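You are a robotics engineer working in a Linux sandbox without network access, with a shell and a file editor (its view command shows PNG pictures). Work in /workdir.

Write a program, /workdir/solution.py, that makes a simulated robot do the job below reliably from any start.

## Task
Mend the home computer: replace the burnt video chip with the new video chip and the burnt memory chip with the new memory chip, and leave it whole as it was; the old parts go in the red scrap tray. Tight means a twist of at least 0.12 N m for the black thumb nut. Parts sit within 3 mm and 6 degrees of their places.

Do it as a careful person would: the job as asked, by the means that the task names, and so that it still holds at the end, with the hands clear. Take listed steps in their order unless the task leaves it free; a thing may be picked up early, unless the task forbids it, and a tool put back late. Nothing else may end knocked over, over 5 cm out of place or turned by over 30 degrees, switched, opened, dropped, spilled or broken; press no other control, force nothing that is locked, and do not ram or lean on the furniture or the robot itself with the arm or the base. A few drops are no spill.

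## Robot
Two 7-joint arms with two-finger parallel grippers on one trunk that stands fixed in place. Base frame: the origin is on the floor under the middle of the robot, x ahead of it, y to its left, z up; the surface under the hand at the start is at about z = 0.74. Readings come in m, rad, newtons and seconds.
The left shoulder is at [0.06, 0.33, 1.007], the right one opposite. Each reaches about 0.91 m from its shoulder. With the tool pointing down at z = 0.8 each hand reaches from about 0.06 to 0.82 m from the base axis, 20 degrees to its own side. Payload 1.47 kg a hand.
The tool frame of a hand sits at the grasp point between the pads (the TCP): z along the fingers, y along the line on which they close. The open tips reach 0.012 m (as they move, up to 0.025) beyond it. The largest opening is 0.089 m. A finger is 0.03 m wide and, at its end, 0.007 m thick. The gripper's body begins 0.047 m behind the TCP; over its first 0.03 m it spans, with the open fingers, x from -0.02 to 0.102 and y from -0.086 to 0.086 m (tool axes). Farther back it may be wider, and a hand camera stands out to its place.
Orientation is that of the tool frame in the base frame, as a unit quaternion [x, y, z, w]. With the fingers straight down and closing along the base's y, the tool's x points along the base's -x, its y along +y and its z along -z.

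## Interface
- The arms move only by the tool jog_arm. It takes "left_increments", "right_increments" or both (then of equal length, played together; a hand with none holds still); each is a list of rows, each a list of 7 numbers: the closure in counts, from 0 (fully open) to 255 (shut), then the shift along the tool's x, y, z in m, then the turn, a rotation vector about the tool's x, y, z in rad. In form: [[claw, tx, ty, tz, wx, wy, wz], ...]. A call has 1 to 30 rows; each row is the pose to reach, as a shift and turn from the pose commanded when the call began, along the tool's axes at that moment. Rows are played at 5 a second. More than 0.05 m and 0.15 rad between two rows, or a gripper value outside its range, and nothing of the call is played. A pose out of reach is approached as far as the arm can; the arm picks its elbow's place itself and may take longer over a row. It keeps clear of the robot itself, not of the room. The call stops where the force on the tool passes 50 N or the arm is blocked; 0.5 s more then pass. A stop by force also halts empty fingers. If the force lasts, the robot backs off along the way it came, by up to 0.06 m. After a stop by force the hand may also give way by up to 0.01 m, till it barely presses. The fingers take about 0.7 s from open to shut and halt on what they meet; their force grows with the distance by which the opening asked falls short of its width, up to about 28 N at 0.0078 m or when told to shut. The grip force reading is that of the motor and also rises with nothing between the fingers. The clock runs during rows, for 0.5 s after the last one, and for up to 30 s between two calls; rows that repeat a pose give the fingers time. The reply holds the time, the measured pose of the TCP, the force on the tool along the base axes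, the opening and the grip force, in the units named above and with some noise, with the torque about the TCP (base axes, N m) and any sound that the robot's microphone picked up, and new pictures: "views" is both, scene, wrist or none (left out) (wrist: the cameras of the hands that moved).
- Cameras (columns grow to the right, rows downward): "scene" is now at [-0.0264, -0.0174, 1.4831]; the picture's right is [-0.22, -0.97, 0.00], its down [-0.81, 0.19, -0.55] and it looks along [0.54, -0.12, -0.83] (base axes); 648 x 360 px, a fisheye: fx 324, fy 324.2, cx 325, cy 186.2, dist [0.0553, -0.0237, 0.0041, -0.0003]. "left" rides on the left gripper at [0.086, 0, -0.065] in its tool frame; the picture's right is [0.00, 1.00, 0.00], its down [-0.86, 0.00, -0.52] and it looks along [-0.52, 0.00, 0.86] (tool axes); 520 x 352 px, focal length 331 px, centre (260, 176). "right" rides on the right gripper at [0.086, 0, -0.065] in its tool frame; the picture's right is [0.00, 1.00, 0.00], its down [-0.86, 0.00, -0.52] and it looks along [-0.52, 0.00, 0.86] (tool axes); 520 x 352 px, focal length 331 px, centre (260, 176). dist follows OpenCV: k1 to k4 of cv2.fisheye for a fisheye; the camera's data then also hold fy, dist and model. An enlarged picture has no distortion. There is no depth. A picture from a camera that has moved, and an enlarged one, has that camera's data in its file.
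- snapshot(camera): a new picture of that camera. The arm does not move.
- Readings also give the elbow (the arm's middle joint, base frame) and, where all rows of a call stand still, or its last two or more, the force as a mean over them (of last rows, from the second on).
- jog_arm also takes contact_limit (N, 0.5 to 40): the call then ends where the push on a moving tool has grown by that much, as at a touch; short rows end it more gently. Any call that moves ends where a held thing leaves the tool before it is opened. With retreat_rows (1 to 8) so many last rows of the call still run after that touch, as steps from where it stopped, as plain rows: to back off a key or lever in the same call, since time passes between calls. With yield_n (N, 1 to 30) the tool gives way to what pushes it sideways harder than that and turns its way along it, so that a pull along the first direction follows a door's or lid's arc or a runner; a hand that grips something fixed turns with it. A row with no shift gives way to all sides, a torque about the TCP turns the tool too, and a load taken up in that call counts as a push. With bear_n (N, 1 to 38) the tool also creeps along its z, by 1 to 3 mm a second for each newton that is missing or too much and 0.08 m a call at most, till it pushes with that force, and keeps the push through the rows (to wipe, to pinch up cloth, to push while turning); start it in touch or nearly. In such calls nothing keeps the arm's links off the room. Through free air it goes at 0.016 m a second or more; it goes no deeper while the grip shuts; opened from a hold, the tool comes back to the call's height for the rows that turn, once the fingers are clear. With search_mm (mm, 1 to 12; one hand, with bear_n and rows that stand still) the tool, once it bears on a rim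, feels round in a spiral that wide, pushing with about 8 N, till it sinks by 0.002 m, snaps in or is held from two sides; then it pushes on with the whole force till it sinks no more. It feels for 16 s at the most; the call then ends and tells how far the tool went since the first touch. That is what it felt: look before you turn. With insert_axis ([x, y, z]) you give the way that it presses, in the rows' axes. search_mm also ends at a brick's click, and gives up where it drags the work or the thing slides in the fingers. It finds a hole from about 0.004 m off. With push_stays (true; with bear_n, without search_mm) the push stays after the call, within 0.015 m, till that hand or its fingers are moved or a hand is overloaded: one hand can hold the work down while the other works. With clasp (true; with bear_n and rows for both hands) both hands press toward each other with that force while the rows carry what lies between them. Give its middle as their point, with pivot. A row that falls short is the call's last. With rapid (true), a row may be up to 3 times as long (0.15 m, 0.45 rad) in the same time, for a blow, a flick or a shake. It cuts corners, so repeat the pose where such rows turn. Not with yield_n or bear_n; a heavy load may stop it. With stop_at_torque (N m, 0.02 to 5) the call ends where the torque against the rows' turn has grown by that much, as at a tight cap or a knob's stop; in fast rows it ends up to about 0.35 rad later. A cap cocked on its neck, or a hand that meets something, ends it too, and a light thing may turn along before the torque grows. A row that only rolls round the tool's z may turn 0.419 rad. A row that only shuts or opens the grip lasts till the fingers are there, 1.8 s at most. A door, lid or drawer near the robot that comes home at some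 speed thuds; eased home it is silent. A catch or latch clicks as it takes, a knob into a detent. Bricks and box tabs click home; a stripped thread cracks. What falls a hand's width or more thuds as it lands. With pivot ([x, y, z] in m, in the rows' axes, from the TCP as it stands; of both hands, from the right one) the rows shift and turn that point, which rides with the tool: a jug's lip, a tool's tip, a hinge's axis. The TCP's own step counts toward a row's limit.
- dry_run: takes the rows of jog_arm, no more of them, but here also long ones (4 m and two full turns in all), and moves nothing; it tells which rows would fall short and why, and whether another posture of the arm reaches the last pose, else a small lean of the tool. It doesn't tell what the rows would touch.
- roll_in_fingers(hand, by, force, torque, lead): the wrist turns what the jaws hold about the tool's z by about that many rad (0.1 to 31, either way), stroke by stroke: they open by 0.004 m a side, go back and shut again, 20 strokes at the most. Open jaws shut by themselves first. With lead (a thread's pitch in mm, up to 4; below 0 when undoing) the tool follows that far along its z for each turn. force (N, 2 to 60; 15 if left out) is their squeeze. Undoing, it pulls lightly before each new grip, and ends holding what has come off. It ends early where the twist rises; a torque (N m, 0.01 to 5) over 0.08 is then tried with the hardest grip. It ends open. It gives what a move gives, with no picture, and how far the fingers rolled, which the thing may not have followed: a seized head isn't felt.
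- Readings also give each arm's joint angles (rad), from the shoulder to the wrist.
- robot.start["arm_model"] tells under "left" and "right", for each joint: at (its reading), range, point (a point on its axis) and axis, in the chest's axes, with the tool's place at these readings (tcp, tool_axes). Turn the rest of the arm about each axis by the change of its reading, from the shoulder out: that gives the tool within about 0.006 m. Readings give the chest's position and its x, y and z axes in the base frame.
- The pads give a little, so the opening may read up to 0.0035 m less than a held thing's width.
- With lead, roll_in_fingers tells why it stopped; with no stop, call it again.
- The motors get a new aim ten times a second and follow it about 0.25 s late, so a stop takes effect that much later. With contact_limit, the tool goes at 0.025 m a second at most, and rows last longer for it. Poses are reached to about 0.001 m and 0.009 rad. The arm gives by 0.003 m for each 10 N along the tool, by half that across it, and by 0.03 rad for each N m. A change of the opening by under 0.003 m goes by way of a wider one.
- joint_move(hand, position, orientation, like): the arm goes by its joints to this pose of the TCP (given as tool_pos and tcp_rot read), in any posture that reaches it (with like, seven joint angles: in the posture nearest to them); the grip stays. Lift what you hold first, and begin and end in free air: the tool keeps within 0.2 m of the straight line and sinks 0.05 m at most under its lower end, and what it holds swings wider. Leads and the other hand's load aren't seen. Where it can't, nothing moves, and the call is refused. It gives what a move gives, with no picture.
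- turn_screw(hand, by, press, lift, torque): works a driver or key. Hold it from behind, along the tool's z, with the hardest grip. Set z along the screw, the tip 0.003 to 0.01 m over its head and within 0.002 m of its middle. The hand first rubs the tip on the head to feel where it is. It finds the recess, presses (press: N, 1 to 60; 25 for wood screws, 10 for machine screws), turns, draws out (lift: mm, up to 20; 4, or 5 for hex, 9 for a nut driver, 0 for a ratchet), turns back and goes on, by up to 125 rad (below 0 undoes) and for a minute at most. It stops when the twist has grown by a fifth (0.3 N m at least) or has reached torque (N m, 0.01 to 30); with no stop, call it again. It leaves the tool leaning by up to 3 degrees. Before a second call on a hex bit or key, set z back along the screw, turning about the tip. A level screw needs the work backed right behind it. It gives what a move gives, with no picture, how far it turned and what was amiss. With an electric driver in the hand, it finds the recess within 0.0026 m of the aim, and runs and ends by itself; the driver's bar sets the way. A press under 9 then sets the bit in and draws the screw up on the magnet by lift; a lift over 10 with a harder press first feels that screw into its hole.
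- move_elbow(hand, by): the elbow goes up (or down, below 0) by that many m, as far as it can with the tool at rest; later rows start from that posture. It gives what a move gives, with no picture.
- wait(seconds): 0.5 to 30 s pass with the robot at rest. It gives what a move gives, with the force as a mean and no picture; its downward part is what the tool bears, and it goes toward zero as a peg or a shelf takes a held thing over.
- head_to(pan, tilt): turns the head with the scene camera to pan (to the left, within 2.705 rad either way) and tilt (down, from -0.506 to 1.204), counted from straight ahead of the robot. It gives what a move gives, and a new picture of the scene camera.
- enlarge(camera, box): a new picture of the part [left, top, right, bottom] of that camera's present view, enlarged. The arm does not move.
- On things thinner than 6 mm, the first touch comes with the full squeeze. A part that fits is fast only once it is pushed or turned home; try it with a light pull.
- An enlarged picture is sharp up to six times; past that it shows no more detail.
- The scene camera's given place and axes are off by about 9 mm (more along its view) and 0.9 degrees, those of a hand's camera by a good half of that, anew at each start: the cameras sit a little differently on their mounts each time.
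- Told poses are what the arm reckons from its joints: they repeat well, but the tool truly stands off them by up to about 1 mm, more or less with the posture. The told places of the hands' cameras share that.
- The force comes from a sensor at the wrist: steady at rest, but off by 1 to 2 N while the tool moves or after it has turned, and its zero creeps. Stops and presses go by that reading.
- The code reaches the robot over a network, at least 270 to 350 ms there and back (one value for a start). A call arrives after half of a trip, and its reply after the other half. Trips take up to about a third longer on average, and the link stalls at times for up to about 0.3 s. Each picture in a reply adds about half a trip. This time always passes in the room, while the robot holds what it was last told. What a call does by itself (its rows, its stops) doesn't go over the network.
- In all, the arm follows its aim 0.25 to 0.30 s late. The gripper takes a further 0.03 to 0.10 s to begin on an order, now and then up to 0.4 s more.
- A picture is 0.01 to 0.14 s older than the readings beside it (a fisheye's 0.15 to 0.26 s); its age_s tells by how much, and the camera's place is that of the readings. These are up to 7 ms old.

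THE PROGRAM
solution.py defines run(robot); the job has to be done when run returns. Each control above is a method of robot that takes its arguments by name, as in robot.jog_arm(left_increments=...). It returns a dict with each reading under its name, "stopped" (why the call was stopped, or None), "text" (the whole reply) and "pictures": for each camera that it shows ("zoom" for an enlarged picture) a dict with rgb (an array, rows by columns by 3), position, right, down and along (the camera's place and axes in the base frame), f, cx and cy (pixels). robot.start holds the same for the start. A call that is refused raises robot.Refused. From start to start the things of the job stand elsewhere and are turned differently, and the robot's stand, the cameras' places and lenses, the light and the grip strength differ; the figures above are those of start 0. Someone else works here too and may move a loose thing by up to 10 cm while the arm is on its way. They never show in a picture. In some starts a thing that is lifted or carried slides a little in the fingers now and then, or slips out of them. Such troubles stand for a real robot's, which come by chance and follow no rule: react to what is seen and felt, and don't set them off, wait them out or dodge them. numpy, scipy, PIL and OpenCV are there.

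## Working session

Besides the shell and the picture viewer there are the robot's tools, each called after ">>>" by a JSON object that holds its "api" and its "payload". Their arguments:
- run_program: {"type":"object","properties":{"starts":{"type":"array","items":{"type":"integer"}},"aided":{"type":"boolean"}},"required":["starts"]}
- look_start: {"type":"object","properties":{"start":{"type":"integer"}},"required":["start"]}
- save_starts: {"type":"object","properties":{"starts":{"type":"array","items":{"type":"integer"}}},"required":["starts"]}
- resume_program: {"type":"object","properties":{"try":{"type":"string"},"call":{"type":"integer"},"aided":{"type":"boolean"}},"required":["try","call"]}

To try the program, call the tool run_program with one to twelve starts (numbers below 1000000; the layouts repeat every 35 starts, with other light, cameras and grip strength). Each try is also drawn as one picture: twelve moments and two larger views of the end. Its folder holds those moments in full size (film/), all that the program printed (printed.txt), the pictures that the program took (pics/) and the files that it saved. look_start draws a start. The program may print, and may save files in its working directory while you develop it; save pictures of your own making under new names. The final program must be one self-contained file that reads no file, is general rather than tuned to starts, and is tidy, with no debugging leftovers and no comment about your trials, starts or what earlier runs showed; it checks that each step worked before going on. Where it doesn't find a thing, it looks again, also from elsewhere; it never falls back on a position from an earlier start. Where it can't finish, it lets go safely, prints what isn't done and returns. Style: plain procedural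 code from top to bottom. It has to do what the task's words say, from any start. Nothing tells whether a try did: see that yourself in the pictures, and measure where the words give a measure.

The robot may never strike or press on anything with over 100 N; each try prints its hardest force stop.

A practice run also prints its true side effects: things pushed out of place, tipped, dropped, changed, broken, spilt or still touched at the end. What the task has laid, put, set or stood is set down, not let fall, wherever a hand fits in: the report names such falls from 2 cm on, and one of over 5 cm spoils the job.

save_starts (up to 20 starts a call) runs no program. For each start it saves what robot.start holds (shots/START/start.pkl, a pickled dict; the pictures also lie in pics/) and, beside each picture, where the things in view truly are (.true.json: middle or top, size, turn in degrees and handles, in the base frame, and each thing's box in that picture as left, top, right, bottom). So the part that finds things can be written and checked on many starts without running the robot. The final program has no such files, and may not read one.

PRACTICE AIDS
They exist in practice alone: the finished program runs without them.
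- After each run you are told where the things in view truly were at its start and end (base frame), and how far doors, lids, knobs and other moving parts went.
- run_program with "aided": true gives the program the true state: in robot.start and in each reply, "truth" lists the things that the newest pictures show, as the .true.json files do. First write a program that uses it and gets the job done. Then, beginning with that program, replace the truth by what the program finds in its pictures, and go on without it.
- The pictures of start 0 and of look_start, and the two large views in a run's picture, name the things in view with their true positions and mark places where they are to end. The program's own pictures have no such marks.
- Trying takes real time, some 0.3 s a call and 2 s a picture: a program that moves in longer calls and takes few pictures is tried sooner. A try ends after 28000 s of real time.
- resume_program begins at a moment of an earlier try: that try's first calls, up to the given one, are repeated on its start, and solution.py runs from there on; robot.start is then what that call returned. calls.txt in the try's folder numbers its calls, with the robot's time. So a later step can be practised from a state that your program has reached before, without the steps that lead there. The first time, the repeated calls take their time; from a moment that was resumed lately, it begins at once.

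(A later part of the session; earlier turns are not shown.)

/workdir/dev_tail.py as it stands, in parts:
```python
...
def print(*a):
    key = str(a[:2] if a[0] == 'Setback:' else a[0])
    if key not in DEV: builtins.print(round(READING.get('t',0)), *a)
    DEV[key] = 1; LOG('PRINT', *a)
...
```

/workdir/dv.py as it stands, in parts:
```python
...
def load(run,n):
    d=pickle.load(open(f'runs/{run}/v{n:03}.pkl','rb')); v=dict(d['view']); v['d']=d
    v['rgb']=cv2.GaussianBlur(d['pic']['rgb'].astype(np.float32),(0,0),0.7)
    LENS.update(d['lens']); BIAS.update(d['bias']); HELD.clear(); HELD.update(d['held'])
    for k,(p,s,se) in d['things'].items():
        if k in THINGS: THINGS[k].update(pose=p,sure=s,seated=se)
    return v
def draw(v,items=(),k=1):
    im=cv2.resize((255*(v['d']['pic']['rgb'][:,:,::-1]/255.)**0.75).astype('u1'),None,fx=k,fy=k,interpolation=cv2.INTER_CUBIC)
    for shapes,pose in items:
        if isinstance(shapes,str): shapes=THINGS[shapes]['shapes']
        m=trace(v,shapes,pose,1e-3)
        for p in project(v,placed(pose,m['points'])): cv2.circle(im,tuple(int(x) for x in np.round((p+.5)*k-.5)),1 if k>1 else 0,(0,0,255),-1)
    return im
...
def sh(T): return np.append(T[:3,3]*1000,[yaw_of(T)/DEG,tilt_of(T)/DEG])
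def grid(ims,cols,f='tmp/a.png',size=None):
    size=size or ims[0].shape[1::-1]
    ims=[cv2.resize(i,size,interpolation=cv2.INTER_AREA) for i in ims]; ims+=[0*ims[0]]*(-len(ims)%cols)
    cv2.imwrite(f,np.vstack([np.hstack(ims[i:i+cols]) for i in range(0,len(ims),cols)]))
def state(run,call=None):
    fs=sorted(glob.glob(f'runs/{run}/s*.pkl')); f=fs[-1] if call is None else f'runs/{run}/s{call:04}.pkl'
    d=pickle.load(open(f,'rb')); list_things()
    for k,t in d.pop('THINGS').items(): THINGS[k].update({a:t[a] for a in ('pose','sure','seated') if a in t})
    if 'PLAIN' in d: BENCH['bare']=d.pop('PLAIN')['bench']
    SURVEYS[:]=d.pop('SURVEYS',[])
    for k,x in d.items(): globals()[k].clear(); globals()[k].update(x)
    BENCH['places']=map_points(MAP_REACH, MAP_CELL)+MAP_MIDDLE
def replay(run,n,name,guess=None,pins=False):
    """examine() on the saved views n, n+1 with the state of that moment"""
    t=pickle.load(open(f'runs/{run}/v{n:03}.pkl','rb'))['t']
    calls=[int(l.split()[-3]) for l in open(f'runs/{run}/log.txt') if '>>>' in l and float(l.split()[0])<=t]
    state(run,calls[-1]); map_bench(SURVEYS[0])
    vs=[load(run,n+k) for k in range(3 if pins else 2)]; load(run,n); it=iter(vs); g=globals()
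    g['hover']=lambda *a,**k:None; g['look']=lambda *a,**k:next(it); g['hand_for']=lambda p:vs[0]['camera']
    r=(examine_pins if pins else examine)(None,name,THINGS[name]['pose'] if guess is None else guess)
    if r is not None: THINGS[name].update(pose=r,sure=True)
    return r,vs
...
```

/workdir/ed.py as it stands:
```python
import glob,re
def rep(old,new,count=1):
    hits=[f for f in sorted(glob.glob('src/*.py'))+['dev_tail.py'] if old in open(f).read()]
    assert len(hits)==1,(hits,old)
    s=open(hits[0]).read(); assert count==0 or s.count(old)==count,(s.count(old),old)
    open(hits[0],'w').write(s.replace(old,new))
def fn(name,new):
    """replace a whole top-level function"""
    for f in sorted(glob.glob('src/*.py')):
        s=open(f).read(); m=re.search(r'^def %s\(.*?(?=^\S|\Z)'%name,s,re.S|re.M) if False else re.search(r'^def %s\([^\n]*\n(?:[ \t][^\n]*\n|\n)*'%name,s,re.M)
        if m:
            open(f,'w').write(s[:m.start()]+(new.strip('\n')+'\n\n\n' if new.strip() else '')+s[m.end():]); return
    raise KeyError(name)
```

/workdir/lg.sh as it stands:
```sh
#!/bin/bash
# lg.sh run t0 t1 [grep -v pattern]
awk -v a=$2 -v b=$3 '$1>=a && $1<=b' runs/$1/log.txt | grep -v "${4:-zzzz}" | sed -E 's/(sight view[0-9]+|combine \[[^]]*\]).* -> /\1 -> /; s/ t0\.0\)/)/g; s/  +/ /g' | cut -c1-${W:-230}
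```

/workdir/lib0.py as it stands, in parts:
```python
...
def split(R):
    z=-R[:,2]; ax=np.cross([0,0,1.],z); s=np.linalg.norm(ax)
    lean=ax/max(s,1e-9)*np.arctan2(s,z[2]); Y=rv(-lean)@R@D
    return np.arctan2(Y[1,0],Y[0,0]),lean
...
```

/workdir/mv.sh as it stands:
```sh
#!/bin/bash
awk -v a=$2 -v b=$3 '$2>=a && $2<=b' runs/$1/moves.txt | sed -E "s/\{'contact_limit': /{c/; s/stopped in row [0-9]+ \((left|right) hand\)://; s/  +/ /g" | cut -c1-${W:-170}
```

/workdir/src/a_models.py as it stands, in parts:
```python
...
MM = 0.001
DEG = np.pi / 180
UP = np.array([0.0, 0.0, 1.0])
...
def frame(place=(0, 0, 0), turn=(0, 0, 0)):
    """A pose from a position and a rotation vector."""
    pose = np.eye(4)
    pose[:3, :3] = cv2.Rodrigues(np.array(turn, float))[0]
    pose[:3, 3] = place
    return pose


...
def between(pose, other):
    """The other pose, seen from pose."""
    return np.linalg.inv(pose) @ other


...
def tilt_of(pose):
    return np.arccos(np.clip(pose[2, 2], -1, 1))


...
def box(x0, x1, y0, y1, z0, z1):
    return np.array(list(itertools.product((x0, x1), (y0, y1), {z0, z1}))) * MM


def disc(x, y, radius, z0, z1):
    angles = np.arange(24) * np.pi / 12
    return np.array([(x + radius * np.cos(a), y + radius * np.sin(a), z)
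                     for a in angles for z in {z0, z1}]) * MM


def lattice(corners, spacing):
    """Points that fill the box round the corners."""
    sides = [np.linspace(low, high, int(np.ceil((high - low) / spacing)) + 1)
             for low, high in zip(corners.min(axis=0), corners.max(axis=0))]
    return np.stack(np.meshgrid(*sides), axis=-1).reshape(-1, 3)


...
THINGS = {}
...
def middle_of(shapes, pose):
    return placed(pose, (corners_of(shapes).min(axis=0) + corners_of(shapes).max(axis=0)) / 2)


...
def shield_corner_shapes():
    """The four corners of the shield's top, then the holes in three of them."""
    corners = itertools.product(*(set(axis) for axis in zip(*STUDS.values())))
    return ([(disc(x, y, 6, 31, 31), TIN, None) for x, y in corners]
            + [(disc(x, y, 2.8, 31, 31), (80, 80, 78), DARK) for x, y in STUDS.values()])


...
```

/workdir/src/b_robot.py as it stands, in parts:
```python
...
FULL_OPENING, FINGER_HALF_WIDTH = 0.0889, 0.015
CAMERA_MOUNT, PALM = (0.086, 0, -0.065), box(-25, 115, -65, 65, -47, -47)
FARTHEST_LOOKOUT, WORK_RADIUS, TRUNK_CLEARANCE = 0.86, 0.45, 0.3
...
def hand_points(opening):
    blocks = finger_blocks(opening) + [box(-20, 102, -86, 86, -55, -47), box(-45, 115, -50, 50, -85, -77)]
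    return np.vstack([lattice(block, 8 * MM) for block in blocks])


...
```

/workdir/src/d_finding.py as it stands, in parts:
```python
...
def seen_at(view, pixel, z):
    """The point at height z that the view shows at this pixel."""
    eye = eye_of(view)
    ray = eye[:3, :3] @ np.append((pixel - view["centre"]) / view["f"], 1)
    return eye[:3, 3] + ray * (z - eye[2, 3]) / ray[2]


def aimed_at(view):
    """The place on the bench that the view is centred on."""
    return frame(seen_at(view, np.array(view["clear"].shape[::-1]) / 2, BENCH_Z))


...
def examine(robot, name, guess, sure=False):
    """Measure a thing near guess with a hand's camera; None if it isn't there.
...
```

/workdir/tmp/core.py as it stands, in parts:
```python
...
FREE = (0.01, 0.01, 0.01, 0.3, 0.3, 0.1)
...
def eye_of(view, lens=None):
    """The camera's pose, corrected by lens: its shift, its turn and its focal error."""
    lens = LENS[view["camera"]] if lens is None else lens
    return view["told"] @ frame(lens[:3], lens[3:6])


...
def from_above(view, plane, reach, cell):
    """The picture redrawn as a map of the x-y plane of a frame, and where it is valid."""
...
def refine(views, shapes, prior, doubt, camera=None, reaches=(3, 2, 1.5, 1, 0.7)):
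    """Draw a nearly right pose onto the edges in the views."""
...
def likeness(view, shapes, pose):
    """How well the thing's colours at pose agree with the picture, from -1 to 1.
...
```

```bash
cd /workdir && W=210 ./lg.sh 032_start75 830 900 "sight\|combine" | head -20;  W=210 ./lg.sh 032_start75 1330 1680 "sight\|combine" | head -60
```

```text
 847.2 examine heat sink (572.7 15.1 770.9 y-73.6 t-23.2) False -> (581.4 15.7 765.4 y106.1 t94.0) T[[574 14 767] y106.0 t164 z[0.752, 0.781]] cpu7.8
 847.2 plan_proper_grip heat sink -> None 
 847.2 plan_any_grip heat sink [..] -> [right (567.6 23.1 792.8 y105.5 t-24.3) 0.0180] cpu8.6
 877.7 take heat sink [..] -> None (0.7 8.6 29.7 y-180.0 t90.0) op 0.0223 cpu16.5
 877.7 plan_free_place -> (365.1 -17.6 775.8 y80.3 t-64.0) 
 889.3 set_down (365.1 -17.6 775.8 y80.3 t-64.0) -> None 
 889.3 >>> scrap burnt video chip call 338 real 1286
1340.0 examine heat sink (333.3 -128.5 740.0 y0.0) False -> (334.6 -116.0 749.1 y-10.0 t87.1) T[[ 334 -124 751] y170.0 t90 z[0.74, 0.762]] cpu6.5
1340.0 plan_proper_grip heat sink -> None 
1340.0 plan_any_grip heat sink [..] -> [left (332.4 -130.3 769.8 y-100.6 t-30.0) 0.0380] 
1365.0 take heat sink [..] -> None (-2.4 -0.4 25.5 y-90.2 t-56.9) op 0.0385 cpu13.3
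1365.0 plan_free_place -> (370.4 -99.6 765.2 y-120.4 t-56.9) 
1377.1 set_down (370.4 -99.6 765.2 y-120.4 t-56.9) -> None 
1389.7 examine heat sink (360.8 -117.7 740.0 y-30.3) False -> (360.8 -114.3 757.0 y-28.7 t-3.6) cpu8.2
1389.7 plan_proper_grip heat sink -> None 
1389.7 plan_any_grip heat sink [..] -> [left (363.6 -109.0 769.5 y61.1 t-30.0) 0.0380] 
1411.5 take heat sink [..] -> None (1.5 0.5 13.3 y90.3 t33.7) op 0.0382 cpu9.5
1411.5 plan_free_place -> (684.6 224.2 764.6 y0.4 t-60.0) 
1418.6 !! 625 the left wrist leant on something, up to 57 N | hardest press of base, trunk or arm so far: 56 N | stops so far: 1 | stopped in row 3 (left hand): the arm was blocked (hand on something outside); 
1424.6 set_down (684.6 224.2 764.6 y0.4 t-60.0) -> None 
1437.1 examine heat sink (703.3 223.5 751.1 y-89.8 t85.5) False -> (721.2 224.4 750.1 y-88.8 t88.7) T[[712 225 751] y91.0 t90 z[0.74, 0.762]] cpu7.8
1437.1 plan_proper_grip heat sink -> None 
1437.1 plan_any_grip heat sink [..] -> [left (702.5 224.2 766.3 y2.2 t-60.0) 0.0380] 
1457.4 take heat sink [..] -> None (-4.6 -0.2 24.6 y90.1 t-28.5) op 0.0382 cpu8.7
1457.4 plan_free_place -> (376.7 16.0 767.4 y0.1 t-28.5) 
1470.8 set_down (376.7 16.0 767.4 y0.1 t-28.5) -> None 
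1484.5 examine heat sink (361.0 16.4 740.0 y-89.8) False -> None cpu8.5
1499.9 changes view108 heat sink -> [(358.4 11.4 740.0 y0.0) (503.1 141.0 740.0 y0.0) (600.5 115.3 740.0 y0.0) (623.2 -30.6 752.0 y0.0)] 
1499.9 candidates [view109 view110] heat sink False -> [(749.6 -104.0 740.0 y-87.5) (719.9 -91.2 740.0 y-82.5) (758.5 -162.4 740.0 y-82.5) (361.2 13.8 740.0 y-90.0)] cpu2.5
1517.9 examine heat sink (358.4 11.4 740.0 y0.0) False -> (369.3 15.5 747.1 y87.8 t91.4) cpu8.4
1517.9 plan_proper_grip heat sink -> None 
1517.9 plan_any_grip heat sink [..] -> [left (354.8 15.5 770.0 y177.0 t-30.0) 0.0380] 
1544.2 take heat sink [..] -> None (-0.8 0.3 27.3 y-89.8 t-61.6) op 0.0382 cpu21.6
1544.2 PRINT Setback: the heat sink needs a better grip
1544.2 plan_free_place -> (357.8 -22.9 764.4 y-120.0 t-60.0) 
1558.2 set_down (357.8 -22.9 764.4 y-120.0 t-60.0) -> None 
1558.2 >>> fit heat sink call 686 real 1911
1573.2 examine heat sink (346.0 -42.9 740.0 y-30.3) False -> (341.5 -51.1 749.8 y149.2 t88.3) T[[346 -43 751] y150.0 t90 z[0.74, 0.762]] cpu9.3
1573.2 plan_proper_grip heat sink -> None 
1573.2 plan_any_grip heat sink [..] -> [left (348.5 -38.4 770.0 y58.5 t-30.0) 0.0380] 
1594.9 take heat sink [..] -> None (-2.9 0.3 24.9 y90.6 t-58.1) op 0.0382 cpu10.5
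1594.9 plan_free_place -> (686.2 224.1 765.1 y0.9 t-58.1) 
1609.2 set_down (686.2 224.1 765.1 y0.9 t-58.1) -> None 
1615.5 !! 712 left hand out of reach, approached as far as the arm can: row 8 (row 8: the arm is stretched; short by 0.001 m and 0.052 rad) | hardest press of base, trunk or arm so far: 56 N | stops so far: 1
1618.1 !! 713 left hand out of reach, approached as far as the arm can: row 1 (row 1: the arm is stretched; short by 0.002 m and 0.052 rad) | hardest press of base, trunk or arm so far: 56 N | stops so far: 1
1619.6 !! 714 left hand out of reach, approached as far as the arm can: row 1 (row 1: the arm is stretched; short by 0.001 m and 0.052 rad) | hardest press of base, trunk or arm so far: 56 N | stops so far: 1
1621.0 !! 715 left hand out of reach, approached as far as the arm can: row 1 (row 1: the arm is stretched; short by 0.001 m and 0.052 rad) | hardest press of base, trunk or arm so far: 56 N | stops so far: 1
1622.5 PRINT Setback: the left arm did not get to its goal
1622.5 >>> fit heat sink call 715 real 1971
1622.5 !! 716 left hand out of reach, approached as far as the arm can: row 2 (row 2: the arm is stretched; short by 0.003 m and 0.122 rad) | hardest press of base, trunk or arm so far: 56 N | stops so far: 1
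1623.8 !! 717 left hand out of reach, approached as far as the arm can: row 1 (row 1: the arm is stretched; short by 0.003 m and 0.07 rad) | hardest press of base, trunk or arm so far: 56 N | stops so far: 1
1624.9 !! 718 left hand out of reach, approached as far as the arm can: row 1 (row 1: the arm is stretched; short by 0.002 m and 0.07 rad) | hardest press of base, trunk or arm so far: 56 N | stops so far: 1
1626.1 !! 719 left hand out of reach, approached as far as the arm can: row 1 (row 1: the arm is stretched; short by 0.002 m and 0.07 rad) | hardest press of base, trunk or arm so far: 56 N | stops so far: 1
1627.2 !! 720 left hand out of reach, approached as far as the arm can: row 1 (row 1: the arm is stretched; short by 0.002 m and 0.105 rad) | hardest press of base, trunk or arm so far: 56 N | stops so far: 1
1628.3 PRINT Setback: the left arm did not get to its goal
1628.3 >>> fit heat sink call 720 real 1977
1628.3 !! 721 left hand out of reach, approached as far as the arm can: row 1 (row 1: the arm is stretched; short by 0.003 m and 0.087 rad) | hardest press of base, trunk or arm so far: 56 N | stops so far: 1
1629.4 !! 722 left hand out of reach, approached as far as the arm can: row 1 (row 1: the arm is stretched; short by 0.003 m and 0.087 rad) | hardest press of base, trunk or arm so far: 56 N | stops so far: 1
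1630.5 !! 723 left hand out of reach, approached as far as the arm can: row 1 (row 1: the arm is stretched; short by 0.003 m and 0.07 rad) | hardest press of base, trunk or arm so far: 56 N | stops so far: 1
1631.5 !! 724 left hand out of reach, approached as far as the arm can: row 1 (row 1: the arm is stretched; short by 0.003 m and 0.105 rad) | hardest press of base, trunk or arm so far: 56 N | stops so far: 1
1632.6 !! 725 left hand out of reach, approached as far as the arm can: row 1 (row 1: the arm is stretched; short by 0.003 m and 0.105 rad) | hardest press of base, trunk or arm so far: 56 N | stops so far: 1
1633.7 PRINT Setback: the left arm did not get to its goal
1633.7 >>> fit heat sink call 725 real 1983
1633.7 !! 726 left hand out of reach, approached as far as the arm can: row 2 (row 2: the arm is stretched; short by 0.002 m and 0.14 rad) | hardest press of base, trunk or arm so far: 56 N | stops so far: 1
1635.6 !! 727 left hand out of reach, approached as far as the arm can: row 1 (row 1: the arm is stretched; short by 0.002 m and 0.07 rad) | hardest press of base, trunk or arm so far: 56 N | stops so far: 1
1636.7 !! 728 left hand out of reach, approached as far as the arm can: row 2 (row 2: the arm is stretched; short by 0.003 m and 0.14 rad) | hardest press of base, trunk or arm so far: 56 N | stops so far: 1
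1638.0 !! 729 left hand out of reach, approached as far as the arm can: row 2 (row 2: the arm is stretched; short by 0.003 m and 0.14 rad) | hardest press of base, trunk or arm so far: 56 N | stops so far: 1
```

```bash
cd /workdir && W=260 ./mv.sh 032_start75 1410 1428; cat > tmp/q3.py <<'E'
exec(open('dv.py').read())
run='032_start75'
print([l[:60] for l in open(f'runs/{run}/log.txt') if '>>>' in l and 1200<float(l.split()[0])<1560])
state(run,686)
for k,t in THINGS.items(): print(k, sh(t['pose']))
E
python3 tmp/q3.py; ls runs/032_start75/film | head -20; sed -n 95,135p src/a_models.py
```

```text
621 1411.5 l 1 255 {c20} (362.9 -109.1 785.8 y61.5 t-30.1) F [-0.1, 0.2, -0.4] Mz 0.03 op 0.0382 27.7 j 0.9 0.4 -0.1 2.1 1.0 0.7 1.1 
622 1412.8 l 2 255 (362.5 -108.8 833.7 y61.6 t-29.9) F [-0.3, 0.5, -0.4] Mz 0.04 op 0.0382 27.8 j 0.9 0.3 -0.1 2.1 0.9 0.7 1.2 
623 1417.5 l 19 255 (682.6 223.6 833.9 y0.6 t-59.7) F [-1.2, -0.2, 1.0] Mz 0.01 op 0.0382 27.7 j 0.7 0.7 -0.5 2.2 0.2 -0.7 0.3 
624 1418.6 l 1 255 (683.2 224.8 819.5 y0.8 t-59.7) F [-1.2, 0.3, 1.7] Mz -0.03 op 0.0382 28.4 j 0.7 0.8 -0.5 2.2 0.2 -0.8 0.3 
625 1422.2 l 3 255 {c3.5} (690.9 223.9 769.8 y1.6 t-60.8) F [0.5, 0.0, -0.6] Mz 0.02 op 0.0382 27.8 j 0.6 0.9 -0.4 2.1 0.2 -0.8 0.4 the left wrist leant on something, up to 57 N | hardest press of base, trunk or arm so far: 56 N | stops so far: 1 | the arm was
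626 1423.5 l 1 111 (690.9 224.1 771.4 y1.6 t-61.1) F [-0.1, 0.0, -0.5] Mz 0.02 op 0.0504 0.1 j 0.6 0.9 -0.4 2.1 0.2 -0.8 0.4 the left wrist leant on something, up to 11 N | hardest press of base, trunk or arm so far: 56 N | stops so far: 1
627 1424.6 l 1 111 (689.4 224.3 800.3 y1.4 t-61.0) F [-0.4, 0.2, -0.5] Mz -0.01 op 0.0504 0.1 j 0.6 0.9 -0.4 2.2 0.2 -0.8 0.3 hardest press of base, trunk or arm so far: 56 N | stops so far: 1
628 1425.7 l 1 111 (690.3 224.2 826.4 y1.6 t-61.0) F [0.2, 0.1, 0.0] Mz 0.0 op 0.0504 0.1 j 0.6 0.8 -0.4 2.2 0.2 -0.8 0.3 hardest press of base, trunk or arm so far: 56 N | stops so far: 1
['1236.5  >>> fit heat sink call 537 real 1643\n', '1307.2  >>> fit heat sink call 571 real 1703\n', '1558.2  >>> fit heat sink call 686 real 1911\n']
computer [564.82 -32.12 740.   -90.23   0.  ]
scrap tray [ 740.1  -135.12  740.     89.98    0.  ]
chip pad [740.43   5.08 740.   -89.92   0.  ]
far left nut [523.65 148.41 740.    30.25   0.  ]
far right nut [417.42 -93.87 740.    30.41   0.  ]
near nut [ 411.14 -153.21  740.      0.12    0.  ]
shield [414.5  204.8  740.   -90.23   0.  ]
heat sink [345.97 -42.87 740.   -30.27   0.  ]
clock board [529.84 -25.98 761.   -90.23   0.  ]
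burnt video chip [ 726.64 -146.75  753.    120.    180.  ]
new video chip [601.31 -28.18 753.   -90.44   0.  ]
burnt memory chip [529.84 -25.98 753.   -90.23   0.  ]
new memory chip [ 640.92 -222.56  740.    152.5     0.  ]
00_0s.png
01_58s.png
02_96s.png
03_191s.png
04_303s.png
05_423s.png
06_637s.png
07_869s.png
08_1071s.png
09_1258s.png
10_1477s.png
11_1681s.png
def swung(pose, pivot, angle):
    """The pose turned about the upright line through pivot."""
    return frame(pivot, UP * angle) @ frame(-pivot) @ pose


def angle_between(pose, other):
    return np.arccos(np.clip(((pose[:3, :3] * other[:3, :3]).sum() - 1) / 2, -1, 1))


def close_to(pose, other, distance, angle):
    return np.linalg.norm((pose - other)[:3, 3]) < distance and angle_between(pose, other) < angle


def box(x0, x1, y0, y1, z0, z1):
    return np.array(list(itertools.product((x0, x1), (y0, y1), {z0, z1}))) * MM


def disc(x, y, radius, z0, z1):
    angles = np.arange(24) * np.pi / 12
    return np.array([(x + radius * np.cos(a), y + radius * np.sin(a), z)
                     for a in angles for z in {z0, z1}]) * MM


def lattice(corners, spacing):
    """Points that fill the box round the corners."""
    sides = [np.linspace(low, high, int(np.ceil((high - low) / spacing)) + 1)
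             for low, high in zip(corners.min(axis=0), corners.max(axis=0))]
    return np.stack(np.meshgrid(*sides), axis=-1).reshape(-1, 3)


# ---------------------------------------------------------------- the things of the job
# A shape is (corners of a convex solid, colour, tint). The tint is the mix of red, green
# and blue in which its outline stands out; without one the outline is not measured.
# Shapes are listed from the bottom up.

BACKGROUND, BLACK, WHITE, TIN = (110, 110, 110), (42, 42, 43), (205, 205, 200), (160, 160, 158)
YELLOW, SKY, LIME, PINK = (150, 128, 36), (72, 122, 162), (85, 150, 90), (190, 115, 140)
GREEN, BLUE, RED, BROWN = (30, 85, 50), (52, 82, 135), (122, 36, 32), (78, 54, 36)
LIGHT, DARK, ANY_TINT = (0.3, 0.5, 0.2), (-0.3, -0.5, -0.2), (0.0, 0.0, 0.0)
REDDER, BLUER, UNBLUE = (1.0, -1.0, 0.0), (0.0, -1.0, 1.0), (0.0, 0.0, -1.0)
STUDS = {"far left nut": (-62, 48), "far right nut": (62, 48), "near nut": (62, -48)}
```

```bash
cd /workdir && cat > tmp/e4.py <<'E'
from ed import *
rep('''    return np.vstack([lattice(block, 8 * MM) for block in blocks])''','''    return np.vstack([lattice(block, 8 * MM) for block in blocks] + [WRIST_SWEEP])''')
rep('''CAMERA_MOUNT, PALM = (0.086, 0, -0.065), box(-25, 115, -65, 65, -47, -47)''','''CAMERA_MOUNT, PALM, WRIST_SWEEP = (0.086, 0, -0.065), box(-25, 115, -65, 65, -47, -47), disc(0, 0, 125, -280, -215)''')
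E
PYTHONPATH=. python3 tmp/e4.py; grep -h "examine heat sink" -B3 runs/0[12]*/log.txt runs/03*/log.txt | grep -c . ; for f in runs/0[123]*/log.txt; do awk -v f=$f '/sight view/{match($0,/view[0-9]+/); a=b; b=substr($0,RSTART+4,RLENGTH-4)} /examine heat sink/ && /T\[/ && !/ t[0-9] z/ {print f,a,b,$0}' $f; done | sed -E 's/runs.//; s/.log.txt//; s/examine heat sink.*-> //; s/cpu.*//; s/  +/ /g' | grep -v "None" | cut -c1-130 | head -60
```

```text
1202
020_start46 50 51 878.7 (608.6 147.6 761.4 y-89.2 t87.8) T[[600 146 763] y-89.0 t90 z[0.752, 0.774]] 
020_start46 57 58 954.6 (479.0 181.1 756.4 y89.5 t-7.1) T[[479 183 749] y-88.0 t180 z[0.74, 0.758]] 
020_start46 59 60 1010.4 (496.5 184.1 749.5 y120.0 t88.6) T[[489 179 751] y120.0 t90 z[0.74, 0.762]] 
020_start46 61 62 1058.0 (488.0 182.4 754.5 y-87.7 t-8.4) T[[489 182 749] y-89.0 t180 z[0.74, 0.758]] 
020_start46 63 64 1110.0 (487.7 186.7 749.9 y30.6 t89.1) T[[493 179 751] y-150.0 t90 z[0.74, 0.762]] 
020_start46 65 66 1162.8 (462.3 181.2 756.8 y-120.3 t-2.7) T[[462 181 749] y60.0 t180 z[0.74, 0.758]] 
020_start46 67 68 1214.2 (494.1 173.5 749.5 y-149.9 t88.5) T[[490 181 751] y30.0 t90 z[0.74, 0.762]] 
032_start75 56 57 818.3 (572.7 15.1 770.9 y-73.6 t-23.2) T[[574 14 767] y106.0 t164 z[0.752, 0.781]] 
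032_start75 58 59 847.2 (581.4 15.7 765.4 y106.1 t94.0) T[[574 14 767] y106.0 t164 z[0.752, 0.781]] 
032_start75 94 95 1278.5 (337.9 -8.1 757.2 y-91.3 t89.6) T[[346 -13 759] y143.0 t90 z[0.74, 0.778]] 
032_start75 100 101 1340.0 (334.6 -116.0 749.1 y-10.0 t87.1) T[[ 334 -124 751] y170.0 t90 z[0.74, 0.762]] 
032_start75 104 105 1437.1 (721.2 224.4 750.1 y-88.8 t88.7) T[[712 225 751] y91.0 t90 z[0.74, 0.762]] 
032_start75 113 114 1573.2 (341.5 -51.1 749.8 y149.2 t88.3) T[[346 -43 751] y150.0 t90 z[0.74, 0.762]] 
032_start81 22 23 521.1 (694.9 146.6 759.4 y-101.2 t31.9) T[[690 150 765] y-103.0 t31 z[0.752, 0.779]] 
```

```bash
cd /workdir && cat > tmp/q4.py <<'E'
exec(open('dv.py').read())
ims=[]
for run,ns in (('032_start75',(58,59,94,95,100,101,102,103,104,105,111,112,113,114)),('020_start46',(50,51,57,58,59,60,63,64,67,68))):
    for n in ns:
        try: v=load(run,n)
        except Exception as e: print(run,n,e); continue
        im=draw(v); h,w=im.shape[:2]; im=im[h//10:-h//10,w//5:-w//5].copy(); cv2.putText(im,str(n),(5,20),0,0.7,(0,255,255),2); ims.append(im)
grid(ims,6,size=(250,226))
E
python3 tmp/q4.py
```

```text
(no output)
```

View /workdir/tmp/a.png

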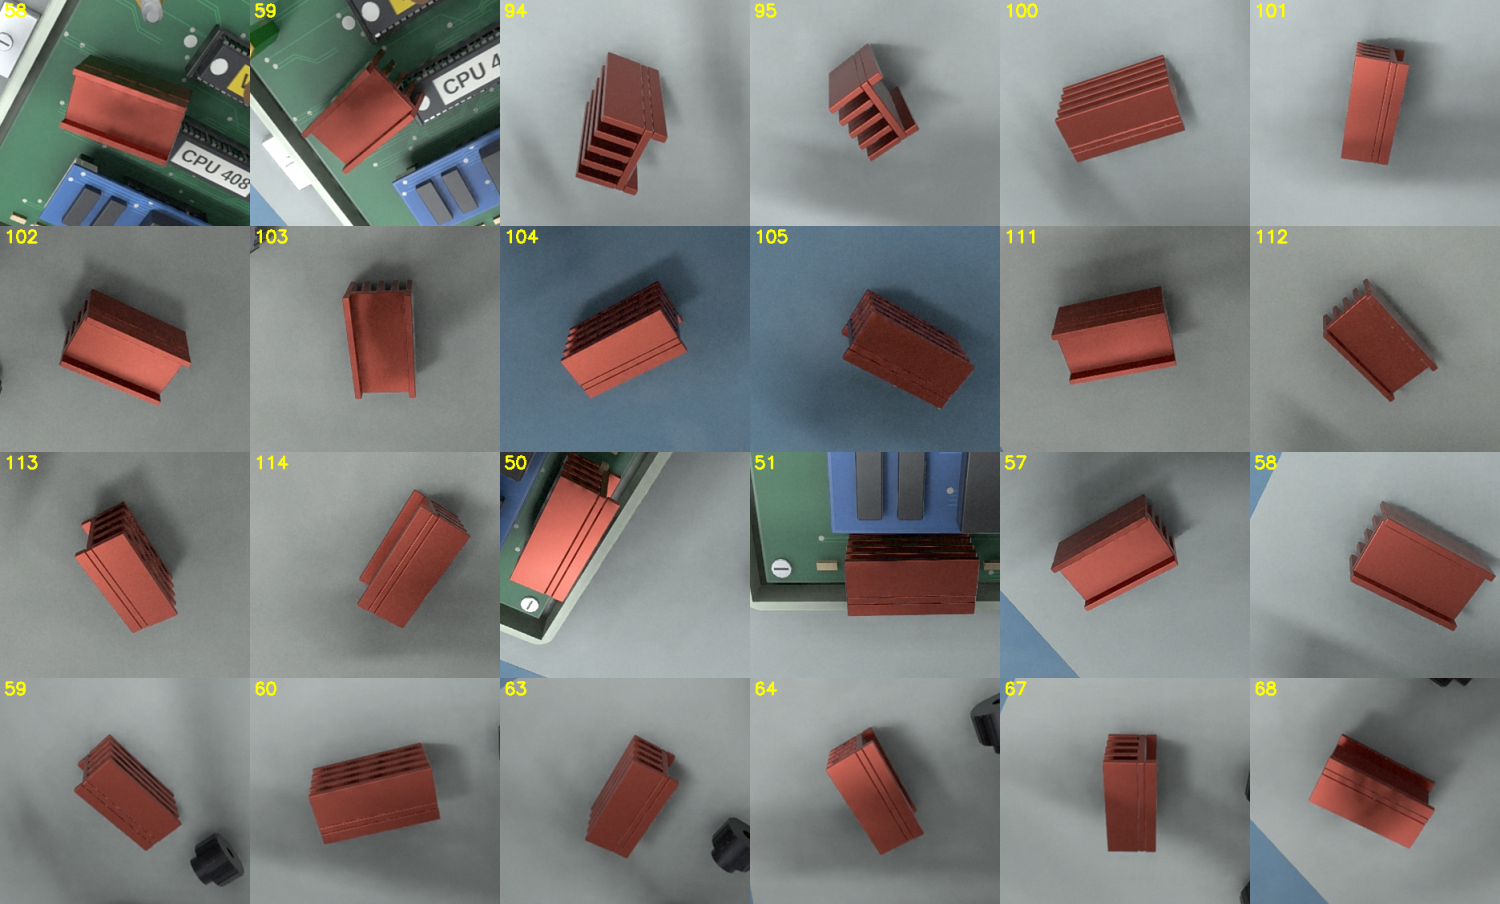

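```bash
cd /workdir && cat > tmp/q5.py <<'E'
exec(open('dv.py').read())
def seams(view, pose):
    side = np.sign(between(pose, eye_of(view))[1, 3])
    flank, _ = from_above(view, pose @ frame(np.array([0, 11 * side, 9]) * MM, (np.pi / 2, 0, 0)), 6.5 * MM, 0.2 * MM)
    dips = cv2.morphologyEx(flank[..., 0].mean(axis=1), cv2.MORPH_BLACKHAT, np.ones(7))
    return dips.ravel(), flank
def work(j):
    run,n=j
    try:
        v0=load(run,n); g=aimed_at(v0)
        g=frame(seen_at(v0,np.array(v0['clear'].shape[::-1])/2,0.749)-UP*0.009)
        try: r,vs=replay(run,n,'heat sink',g)
        except Exception as e:
            vs=[load(run,n),load(run,n+1)]; it=iter(vs); G=globals(); G['hover']=lambda *a,**k:None; G['look']=lambda *a,**k:next(it); G['hand_for']=lambda p:vs[0]['camera']
            r=examine(None,'heat sink',g)
    except Exception as e: return str(j)+repr(e),[]
    if r is None: return str(j)+' None',[]
    s=str(j)+str(sh(r)); ims=[]
    for v in vs:
        d,fl=seams(v,r); s+='  lo %.3f@%.1f hi %.3f@%.1f'%(d[:32].max(),2.6+.2*d[:32].argmax(),d[33:].max(),2.6+.2*d[::-1][:32].argmax())
        im=draw(v,[('heat sink',r)]); h,w=im.shape[:2]; im=im[h//10:-h//10,w//5:-w//5].copy(); cv2.putText(im,str(v['n']),(5,20),0,0.7,(0,255,255),2); ims.append(im)
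    return s,ims
from multiprocessing import Pool
jobs=[('032_start75',n) for n in (58,94,100,102,104,111,113)]+[('020_start46',n) for n in (50,57,59,63,67)]
with Pool(8) as p: R=p.map(work,jobs,1)
for s,_ in R: print(s)
grid([i for _,ims in R for i in ims],6,size=(250,226))
E
python3 tmp/q5.py
```

```text
('032_start75', 58)[580.69  16.03 766.74 -74.09  67.72]  lo 0.002@6.0 hi 0.058@2.6  lo 0.014@2.6 hi 0.000@2.6
('032_start75', 94)[337.93  -8.15 757.21 -91.28  89.63]  lo 0.004@4.8 hi 0.045@6.2  lo 0.004@7.2 hi 0.127@4.0
('032_start75', 100)[ 334.57 -115.96  749.08   -9.98   87.07]  lo 0.001@6.0 hi 0.241@2.6  lo 0.000@2.6 hi 0.255@4.2
('032_start75', 102)[ 360.76 -114.32  757.01  -28.69  176.35]  lo 0.024@3.6 hi 0.006@2.6  lo 0.001@8.2 hi 0.000@4.2
('032_start75', 104)[721.16 224.41 750.11 -88.76  88.68]  lo 0.007@7.4 hi 0.360@3.8  lo 0.006@7.8 hi 0.054@4.2
('032_start75', 111)[369.26  15.48 747.11 -92.2   91.38]  lo 0.015@2.6 hi 0.026@4.4  lo 0.006@6.0 hi 0.254@2.6
('032_start75', 113)[341.53 -51.16 749.91 -30.72  88.34]  lo 0.010@2.6 hi 0.427@3.8  lo 0.006@3.6 hi 0.217@6.0
('020_start46', 50)[608.58 147.6  761.38 -89.18  87.77]  lo 0.016@2.6 hi 0.783@6.2  lo 0.010@2.6 hi 0.096@4.0
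('020_start46', 57)[478.24 181.38 754.72 -91.99 168.82]  lo 0.017@3.6 hi 0.005@2.6  lo 0.043@2.6 hi 0.003@8.0
('020_start46', 59)[490.88 180.95 759.39 -60.95 166.39]  lo 0.004@5.8 hi 0.000@2.6  lo 0.027@2.6 hi 0.009@8.0
('020_start46', 63)[ 487.72  186.71  749.83 -149.54   89.28]  lo 0.003@7.0 hi 0.064@4.0  lo 0.000@2.6 hi 0.212@6.6
('020_start46', 67)[ 494.14  173.47  749.47 -149.86   88.5 ]  lo 0.061@4.4 hi 0.007@7.8  lo 0.179@6.6 hi 0.000@2.6
```

```bash
cd /workdir && cat > tmp/e5.py <<'E'
from ed import *
fn('right_way_round','''def seams(view, pose):
    """How plainly the heat sink's flank shows the two dark seams near its foot."""
    side = np.sign(between(pose, eye_of(view))[1, 3])
    plane = pose @ frame(np.array([0, 11 * side, 5.2]) * MM, (np.pi / 2, 0, 0))
    flank, _ = from_above(view, plane, 10 * MM, 0.2 * MM)
    dips = cv2.morphologyEx(flank[..., 0].mean(axis=1), cv2.MORPH_BLACKHAT, np.ones(7))
    return min(dips[40:49].max(), dips[52:61].max())


def right_way_round(views, name, pose):
    """The true one among the poses in which the shield or the heat sink looks much the same.

    The shield has no hole in one corner, and a tumbled heat sink shows its seams. Where nothing
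    tells the ends apart, the thing is taken to have turned the shorter way.
    """
    shapes = THINGS[name]["shapes"]
    middle = middle_of(shapes, frame())

    def turned(turn):
        return refine(views, shapes, pose @ frame(middle, turn) @ frame(-middle), FREE)

    def evidence(trial):
        holes = [likeness(view, shield_corner_shapes(), trial) for view in views] if name == "shield" else 0
        return np.mean(holes) + 0.08 * trial[:3, 0] @ THINGS[name]["pose"][:3, 0]

    if name == "heat sink" and tilt_of(pose) > 50 * DEG:
        pose = max([pose] + [turned((quarters * np.pi / 2, 0, 0)) for quarters in (1, 2, 3)],
                   key=lambda trial: max(sum(seams(view, trial) for view in views), 0.02))
    return max(pose, turned(UP * np.pi), key=evidence)
''')
E
PYTHONPATH=. python3 tmp/e5.py; sed -i 's/^def seams(view, pose):/def seams0(view, pose):/; s/d,fl=seams(v,r); s+=/d,fl=seams0(v,r); s+=" S%.3f"%seams(v,r)+/' tmp/q5.py; python3 tmp/q5.py
```

```text
('032_start75', 58)[580.69  16.03 766.74 -74.09  67.72] S0.000  lo 0.002@6.0 hi 0.058@2.6 S0.000  lo 0.014@2.6 hi 0.000@2.6
('032_start75', 94)[ 352.27  -18.9   757.39 -138.74   89.91] S0.038  lo 0.049@6.2 hi 0.004@8.4 S0.112  lo 0.129@4.2 hi 0.005@7.2
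('032_start75', 100)[ 332.14 -133.26  751.93  -10.07   90.97] S0.004  lo 0.119@6.2 hi 0.003@8.8 S0.184  lo 0.273@4.2 hi 0.000@2.6
('032_start75', 102)[ 360.76 -114.32  757.01  -28.69  176.35] S0.005  lo 0.024@3.6 hi 0.006@2.6 S0.000  lo 0.001@8.2 hi 0.000@4.2
('032_start75', 104)[702.93 224.04 750.43 -88.31  89.51] S0.321  lo 0.350@4.6 hi 0.005@6.6 S0.035  lo 0.055@4.8 hi 0.019@8.6
('032_start75', 111)[369.26  15.48 747.11 -92.2   91.38] S0.000  lo 0.015@2.6 hi 0.026@4.4 S0.004  lo 0.006@6.0 hi 0.254@2.6
('032_start75', 113)[350.39 -35.78 749.75 -30.19  88.69] S0.359  lo 0.417@4.0 hi 0.009@2.6 S0.153  lo 0.216@6.4 hi 0.007@3.2
('020_start46', 50)[590.54 147.15 762.62 -88.66  91.61] S0.739  lo 0.791@4.2 hi 0.016@2.6 S0.041  lo 0.089@4.4 hi 0.006@2.6
('020_start46', 57)[478.24 181.38 754.72 -91.99 168.82] S0.000  lo 0.017@3.6 hi 0.005@2.6 S0.000  lo 0.043@2.6 hi 0.003@8.0
('020_start46', 59)[480.59 175.24 752.12 -60.63  98.95] S0.012  lo 0.140@3.4 hi 0.004@6.6 S0.009  lo 0.103@2.6 hi 0.000@2.6
('020_start46', 63)[ 496.84  171.44  749.83 -149.58   89.27] S0.037  lo 0.062@4.2 hi 0.002@7.0 S0.233  lo 0.234@6.6 hi 0.000@2.6
('020_start46', 67)[ 494.14  173.47  749.47 -149.86   88.5 ] S0.000  lo 0.061@4.4 hi 0.007@7.8 S0.088  lo 0.179@6.6 hi 0.000@2.6
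```

View /workdir/tmp/a.png

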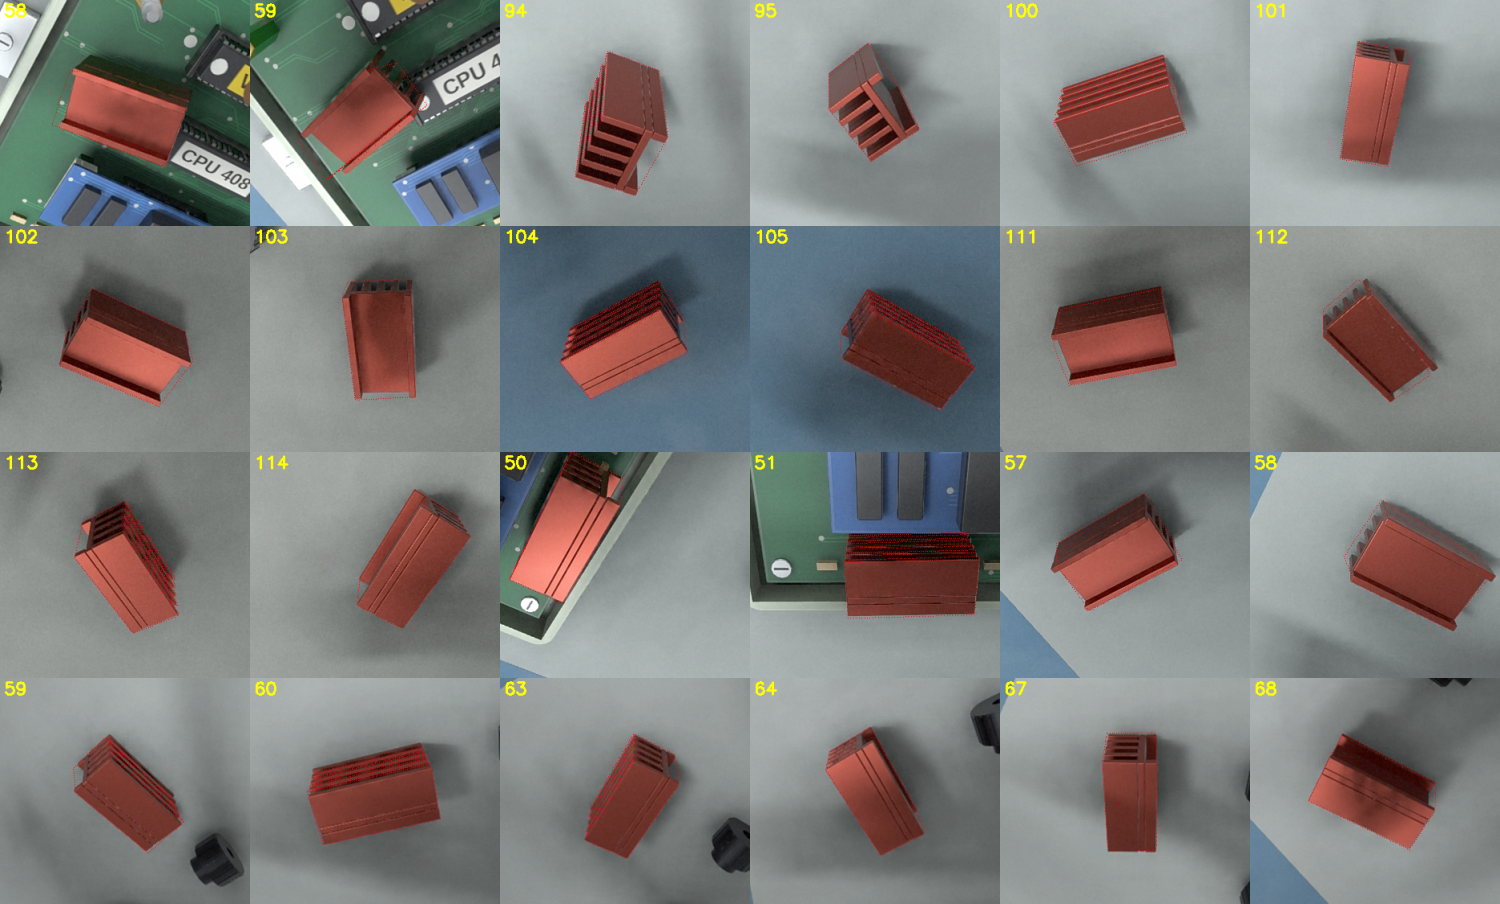

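```bash
cd /workdir && W=190 ./lg.sh 032_start81 708 1600 "sight\|combine\|plan_proper\|examine new.*None" | sed 's/new video chip//' | head -90
```

```text
 710.9 PRINT Setback: the  slipped out of the fingers
 710.9 >>> fit  call 316 real 722
 736.8 examine_pins  (809.7 183.3 740.0 y56.2) -> (777.5 181.9 749.0 y83.0) T[[777 183 745] y83.0 t180 z[0.74, 0.749]] cpu14.0
 736.8 plan_any_grip  [..] -> [left (776.1 182.0 766.3 y-7.0 t-54.0) 0.0510] 
 761.5 PRINT Setback: the fingers met something on their way to the 
 761.5 >>> fit  call 339 real 804
 795.8 examine_pins  (777.5 181.9 749.0 y83.0) -> (777.6 182.1 749.0 y82.5) T[[777 183 745] y83.0 t180 z[0.74, 0.749]] cpu14.6
 795.8 plan_any_grip  [(0.0 -1.4 -17.3 y90.0 t54.0)] -> [left (773.4 182.6 767.7 y-7.5 t-42.0) 0.0510] 
 826.6 take  [(0.0 -1.4 -17.3 y90.0 t54.0)] -> None (-9.8 0.1 16.4 y-90.2 t42.1) op 0.0508 cpu19.8
 826.6 plan_free_place -> (424.9 -41.2 765.5 y179.9 t-29.3) 
 842.1 set_down (424.9 -41.2 765.5 y179.9 t-29.3) -> None 
 872.9 examine_pins  (441.0 -41.0 749.7 y-90.1 t108.8) -> (454.6 -41.1 749.0 y91.8 t-0.0) T[[455 -41 745] y-88.0 t180 z[0.74, 0.749]] cpu14.3
 872.9 plan_any_grip  [..] -> [left (452.6 -41.2 768.0 y-178.2 t-30.0) 0.0510] cpu1.5
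 901.0 PRINT Setback: the fingers met something on their way to the 
 901.0 >>> fit  call 397 real 1033
 930.1 examine_pins  (454.6 -41.1 749.0 y91.8 t-0.0) -> (454.9 -41.4 749.0 y91.1) T[[455 -41 745] y-88.0 t180 z[0.74, 0.749]] cpu15.0
 930.1 plan_any_grip  [(0.0 -2.0 -19.0 y-90.0 t30.0)] -> [left (456.9 -41.3 768.0 y1.1 t-30.0) 0.0510] cpu1.6
 953.9 PRINT Setback: the fingers met something on their way to the 
 953.9 >>> fit  call 418 real 1127
 981.8 examine_pins  (454.9 -41.4 749.0 y91.1) -> (455.2 -41.4 749.0 y91.9 t-0.0) T[[455 -41 745] y-88.0 t180 z[0.74, 0.749]] cpu14.1
 981.8 plan_any_grip  [(0.0 -2.0 -19.0 y-90.0 t30.0) (0.0 2.0 -19.0 y90.0 t30.0)] -> [left (446.6 -41.6 765.2 y1.9 t-60.0) 0.0510] cpu1.6
1012.1 take  [(0.0 -2.0 -19.0 y-90.0 t30.0) (0.0 2.0 -19.0 y90.0 t30.0)] -> None (-10.7 0.9 15.3 y-90.3 t60.2) op 0.0508 cpu18.2
1012.1 plan_free_place -> (424.3 -42.1 765.6 y179.8 t-29.3) 
1028.1 set_down (424.3 -42.1 765.6 y179.8 t-29.3) -> None 
1056.9 examine_pins  (441.5 -40.2 748.3 y-89.7 t90.5) -> (457.3 -41.0 749.0 y90.5 t-0.0) T[[457 -41 745] y90.0 t180 z[0.74, 0.749]] cpu14.3
1056.9 plan_any_grip  [..] -> [left (455.3 -41.0 768.0 y-179.5 t-30.0) 0.0510] 
1085.0 PRINT Setback: the fingers met something on their way to the 
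1085.0 >>> fit  call 473 real 1295
1112.7 examine_pins  (457.3 -41.0 749.0 y90.5 t-0.0) -> (457.3 -41.8 749.0 y90.0) T[[457 -41 745] y90.0 t180 z[0.74, 0.749]] cpu13.1
1112.7 plan_any_grip  [(0.0 -2.0 -19.0 y-90.0 t30.0)] -> [left (459.2 -41.8 768.0 y-0.0 t-30.0) 0.0510] 
1134.2 PRINT Setback: the fingers met something on their way to the 
1134.2 >>> fit  call 494 real 1356
1161.9 examine_pins  (457.3 -41.8 749.0 y90.0) -> (457.2 -41.7 749.0 y90.4) T[[457 -41 745] y90.0 t180 z[0.74, 0.749]] cpu14.1
1161.9 plan_any_grip  [(0.0 -2.0 -19.0 y-90.0 t30.0) (0.0 2.0 -19.0 y90.0 t30.0)] -> [left (448.6 -41.8 765.2 y0.4 t-60.0) 0.0510] cpu1.6
1192.2 take  [(0.0 -2.0 -19.0 y-90.0 t30.0) (0.0 2.0 -19.0 y90.0 t30.0)] -> None (-9.4 -0.4 15.2 y-90.1 t60.2) op 0.0508 cpu18.3
1192.2 plan_free_place -> (425.5 -40.7 765.4 y-180.0 t-29.3) 
1208.3 set_down (425.5 -40.7 765.4 y-180.0 t-29.3) -> None 
1240.7 examine_pins  (440.6 -40.7 748.2 y-90.2 t90.7) -> (457.7 -41.5 749.0 y89.4) T[[458 -41 745] y-91.0 t180 z[0.74, 0.749]] cpu14.0
1240.7 plan_any_grip  [..] -> [left (455.8 -41.5 768.0 y179.4 t-30.0) 0.0510] 
1268.6 PRINT Setback: the fingers met something on their way to the 
1268.6 >>> fit  call 550 real 1510
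1296.1 examine_pins  (457.7 -41.5 749.0 y89.4) -> (457.3 -41.5 749.0 y88.7) T[[458 -41 745] y-91.0 t180 z[0.74, 0.749]] cpu12.7
1296.1 plan_any_grip  [(0.0 -2.0 -19.0 y-90.0 t30.0)] -> [left (459.3 -41.6 768.0 y-1.3 t-30.0) 0.0510] 
1323.0 take  [(0.0 -2.0 -19.0 y-90.0 t30.0)] -> None (8.5 -3.1 19.1 y-90.1 t29.9) op 0.0504 cpu16.6
1323.0 plan_free_place -> (425.6 71.2 763.4 y-120.2 t-60.0) 
1337.8 set_down (425.6 71.2 763.4 y-120.2 t-60.0) -> None 
1369.0 examine_pins  (418.5 51.3 748.0 y-29.8 t90.2) -> (409.2 38.8 749.0 y148.9) T[[408 40 745] y149.0 t180 z[0.74, 0.749]] cpu12.6
1369.0 plan_any_grip  [..] -> [left (408.2 37.1 768.0 y-121.1 t-30.0) 0.0510] 
1400.5 take  [..] -> None (7.8 0.1 16.3 y90.4 t30.1) op 0.0508 cpu17.1
1400.5 plan_free_place -> (486.3 -133.4 763.4 y-29.7 t-60.0) 
1413.9 set_down (486.3 -133.4 763.4 y-29.7 t-60.0) -> None 
1445.6 examine_pins  (503.2 -141.3 748.2 y-119.7 t89.8) -> (518.3 -150.1 749.0 y63.9) T[[ 519 -149 745] y-116.0 t180 z[0.74, 0.749]] cpu12.1
1445.6 plan_any_grip  [..] -> [right (516.5 -149.2 768.0 y153.9 t-30.0) 0.0510] 
1476.5 take  [..] -> None (7.4 0.6 16.7 y89.9 t30.0) op 0.0508 cpu16.9
1476.5 plan_free_place -> (463.8 280.3 763.4 y59.9 t-60.0) 
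1490.2 set_down (463.8 280.3 763.4 y59.9 t-60.0) -> None 
1497.2 joint_move right [-1.466, 0.878, 1.496, 1.588, -0.873, 1.501, -1.503] [0.143, 0.38, -0.724, 1.642, 0.264, 1.218, -2.213]
1528.2 examine_pins  (473.6 296.4 748.1 y-29.9 t90.1) -> (481.7 308.3 749.0 y150.4) T[[482 309 745] y150.0 t180 z[0.74, 0.749]] cpu12.8
1528.2 plan_any_grip  [..] -> [left (480.8 306.6 768.0 y-119.6 t-30.0) 0.0510] 
1559.3 take  [..] -> None (7.8 0.6 16.5 y90.2 t30.7) op 0.0508 cpu17.5
1559.3 PRINT Setback: the  needs a better grip
1559.3 plan_free_place -> (486.3 -132.9 763.4 y-29.7 t-60.0) 
1572.6 set_down (486.3 -132.9 763.4 y-29.7 t-60.0) -> None 
1579.0 joint_move left [-1.482, 0.894, 1.531, 1.599, -0.895, 1.517, -1.482] [0.141, 0.377, -0.723, 1.646, 0.267, 1.216, -2.213]
1582.6 PRINT Not done: fit the 
1582.6 PRINT Not done: fit the heat sink
1582.6 PRINT Not done: take off the clock board
1582.6 PRINT Not done: scrap the burnt memory chip
1582.6 PRINT Not done: fit the new memory chip
1582.6 PRINT Not done: fit the clock board
1582.6 PRINT Not done: fit the shield
1582.6 PRINT Not done: fit the far left nut
1582.6 PRINT Not done: fit the far right nut
1582.6 PRINT Not done: fit the near nut
1582.6 END real 1749 pictures 100
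```

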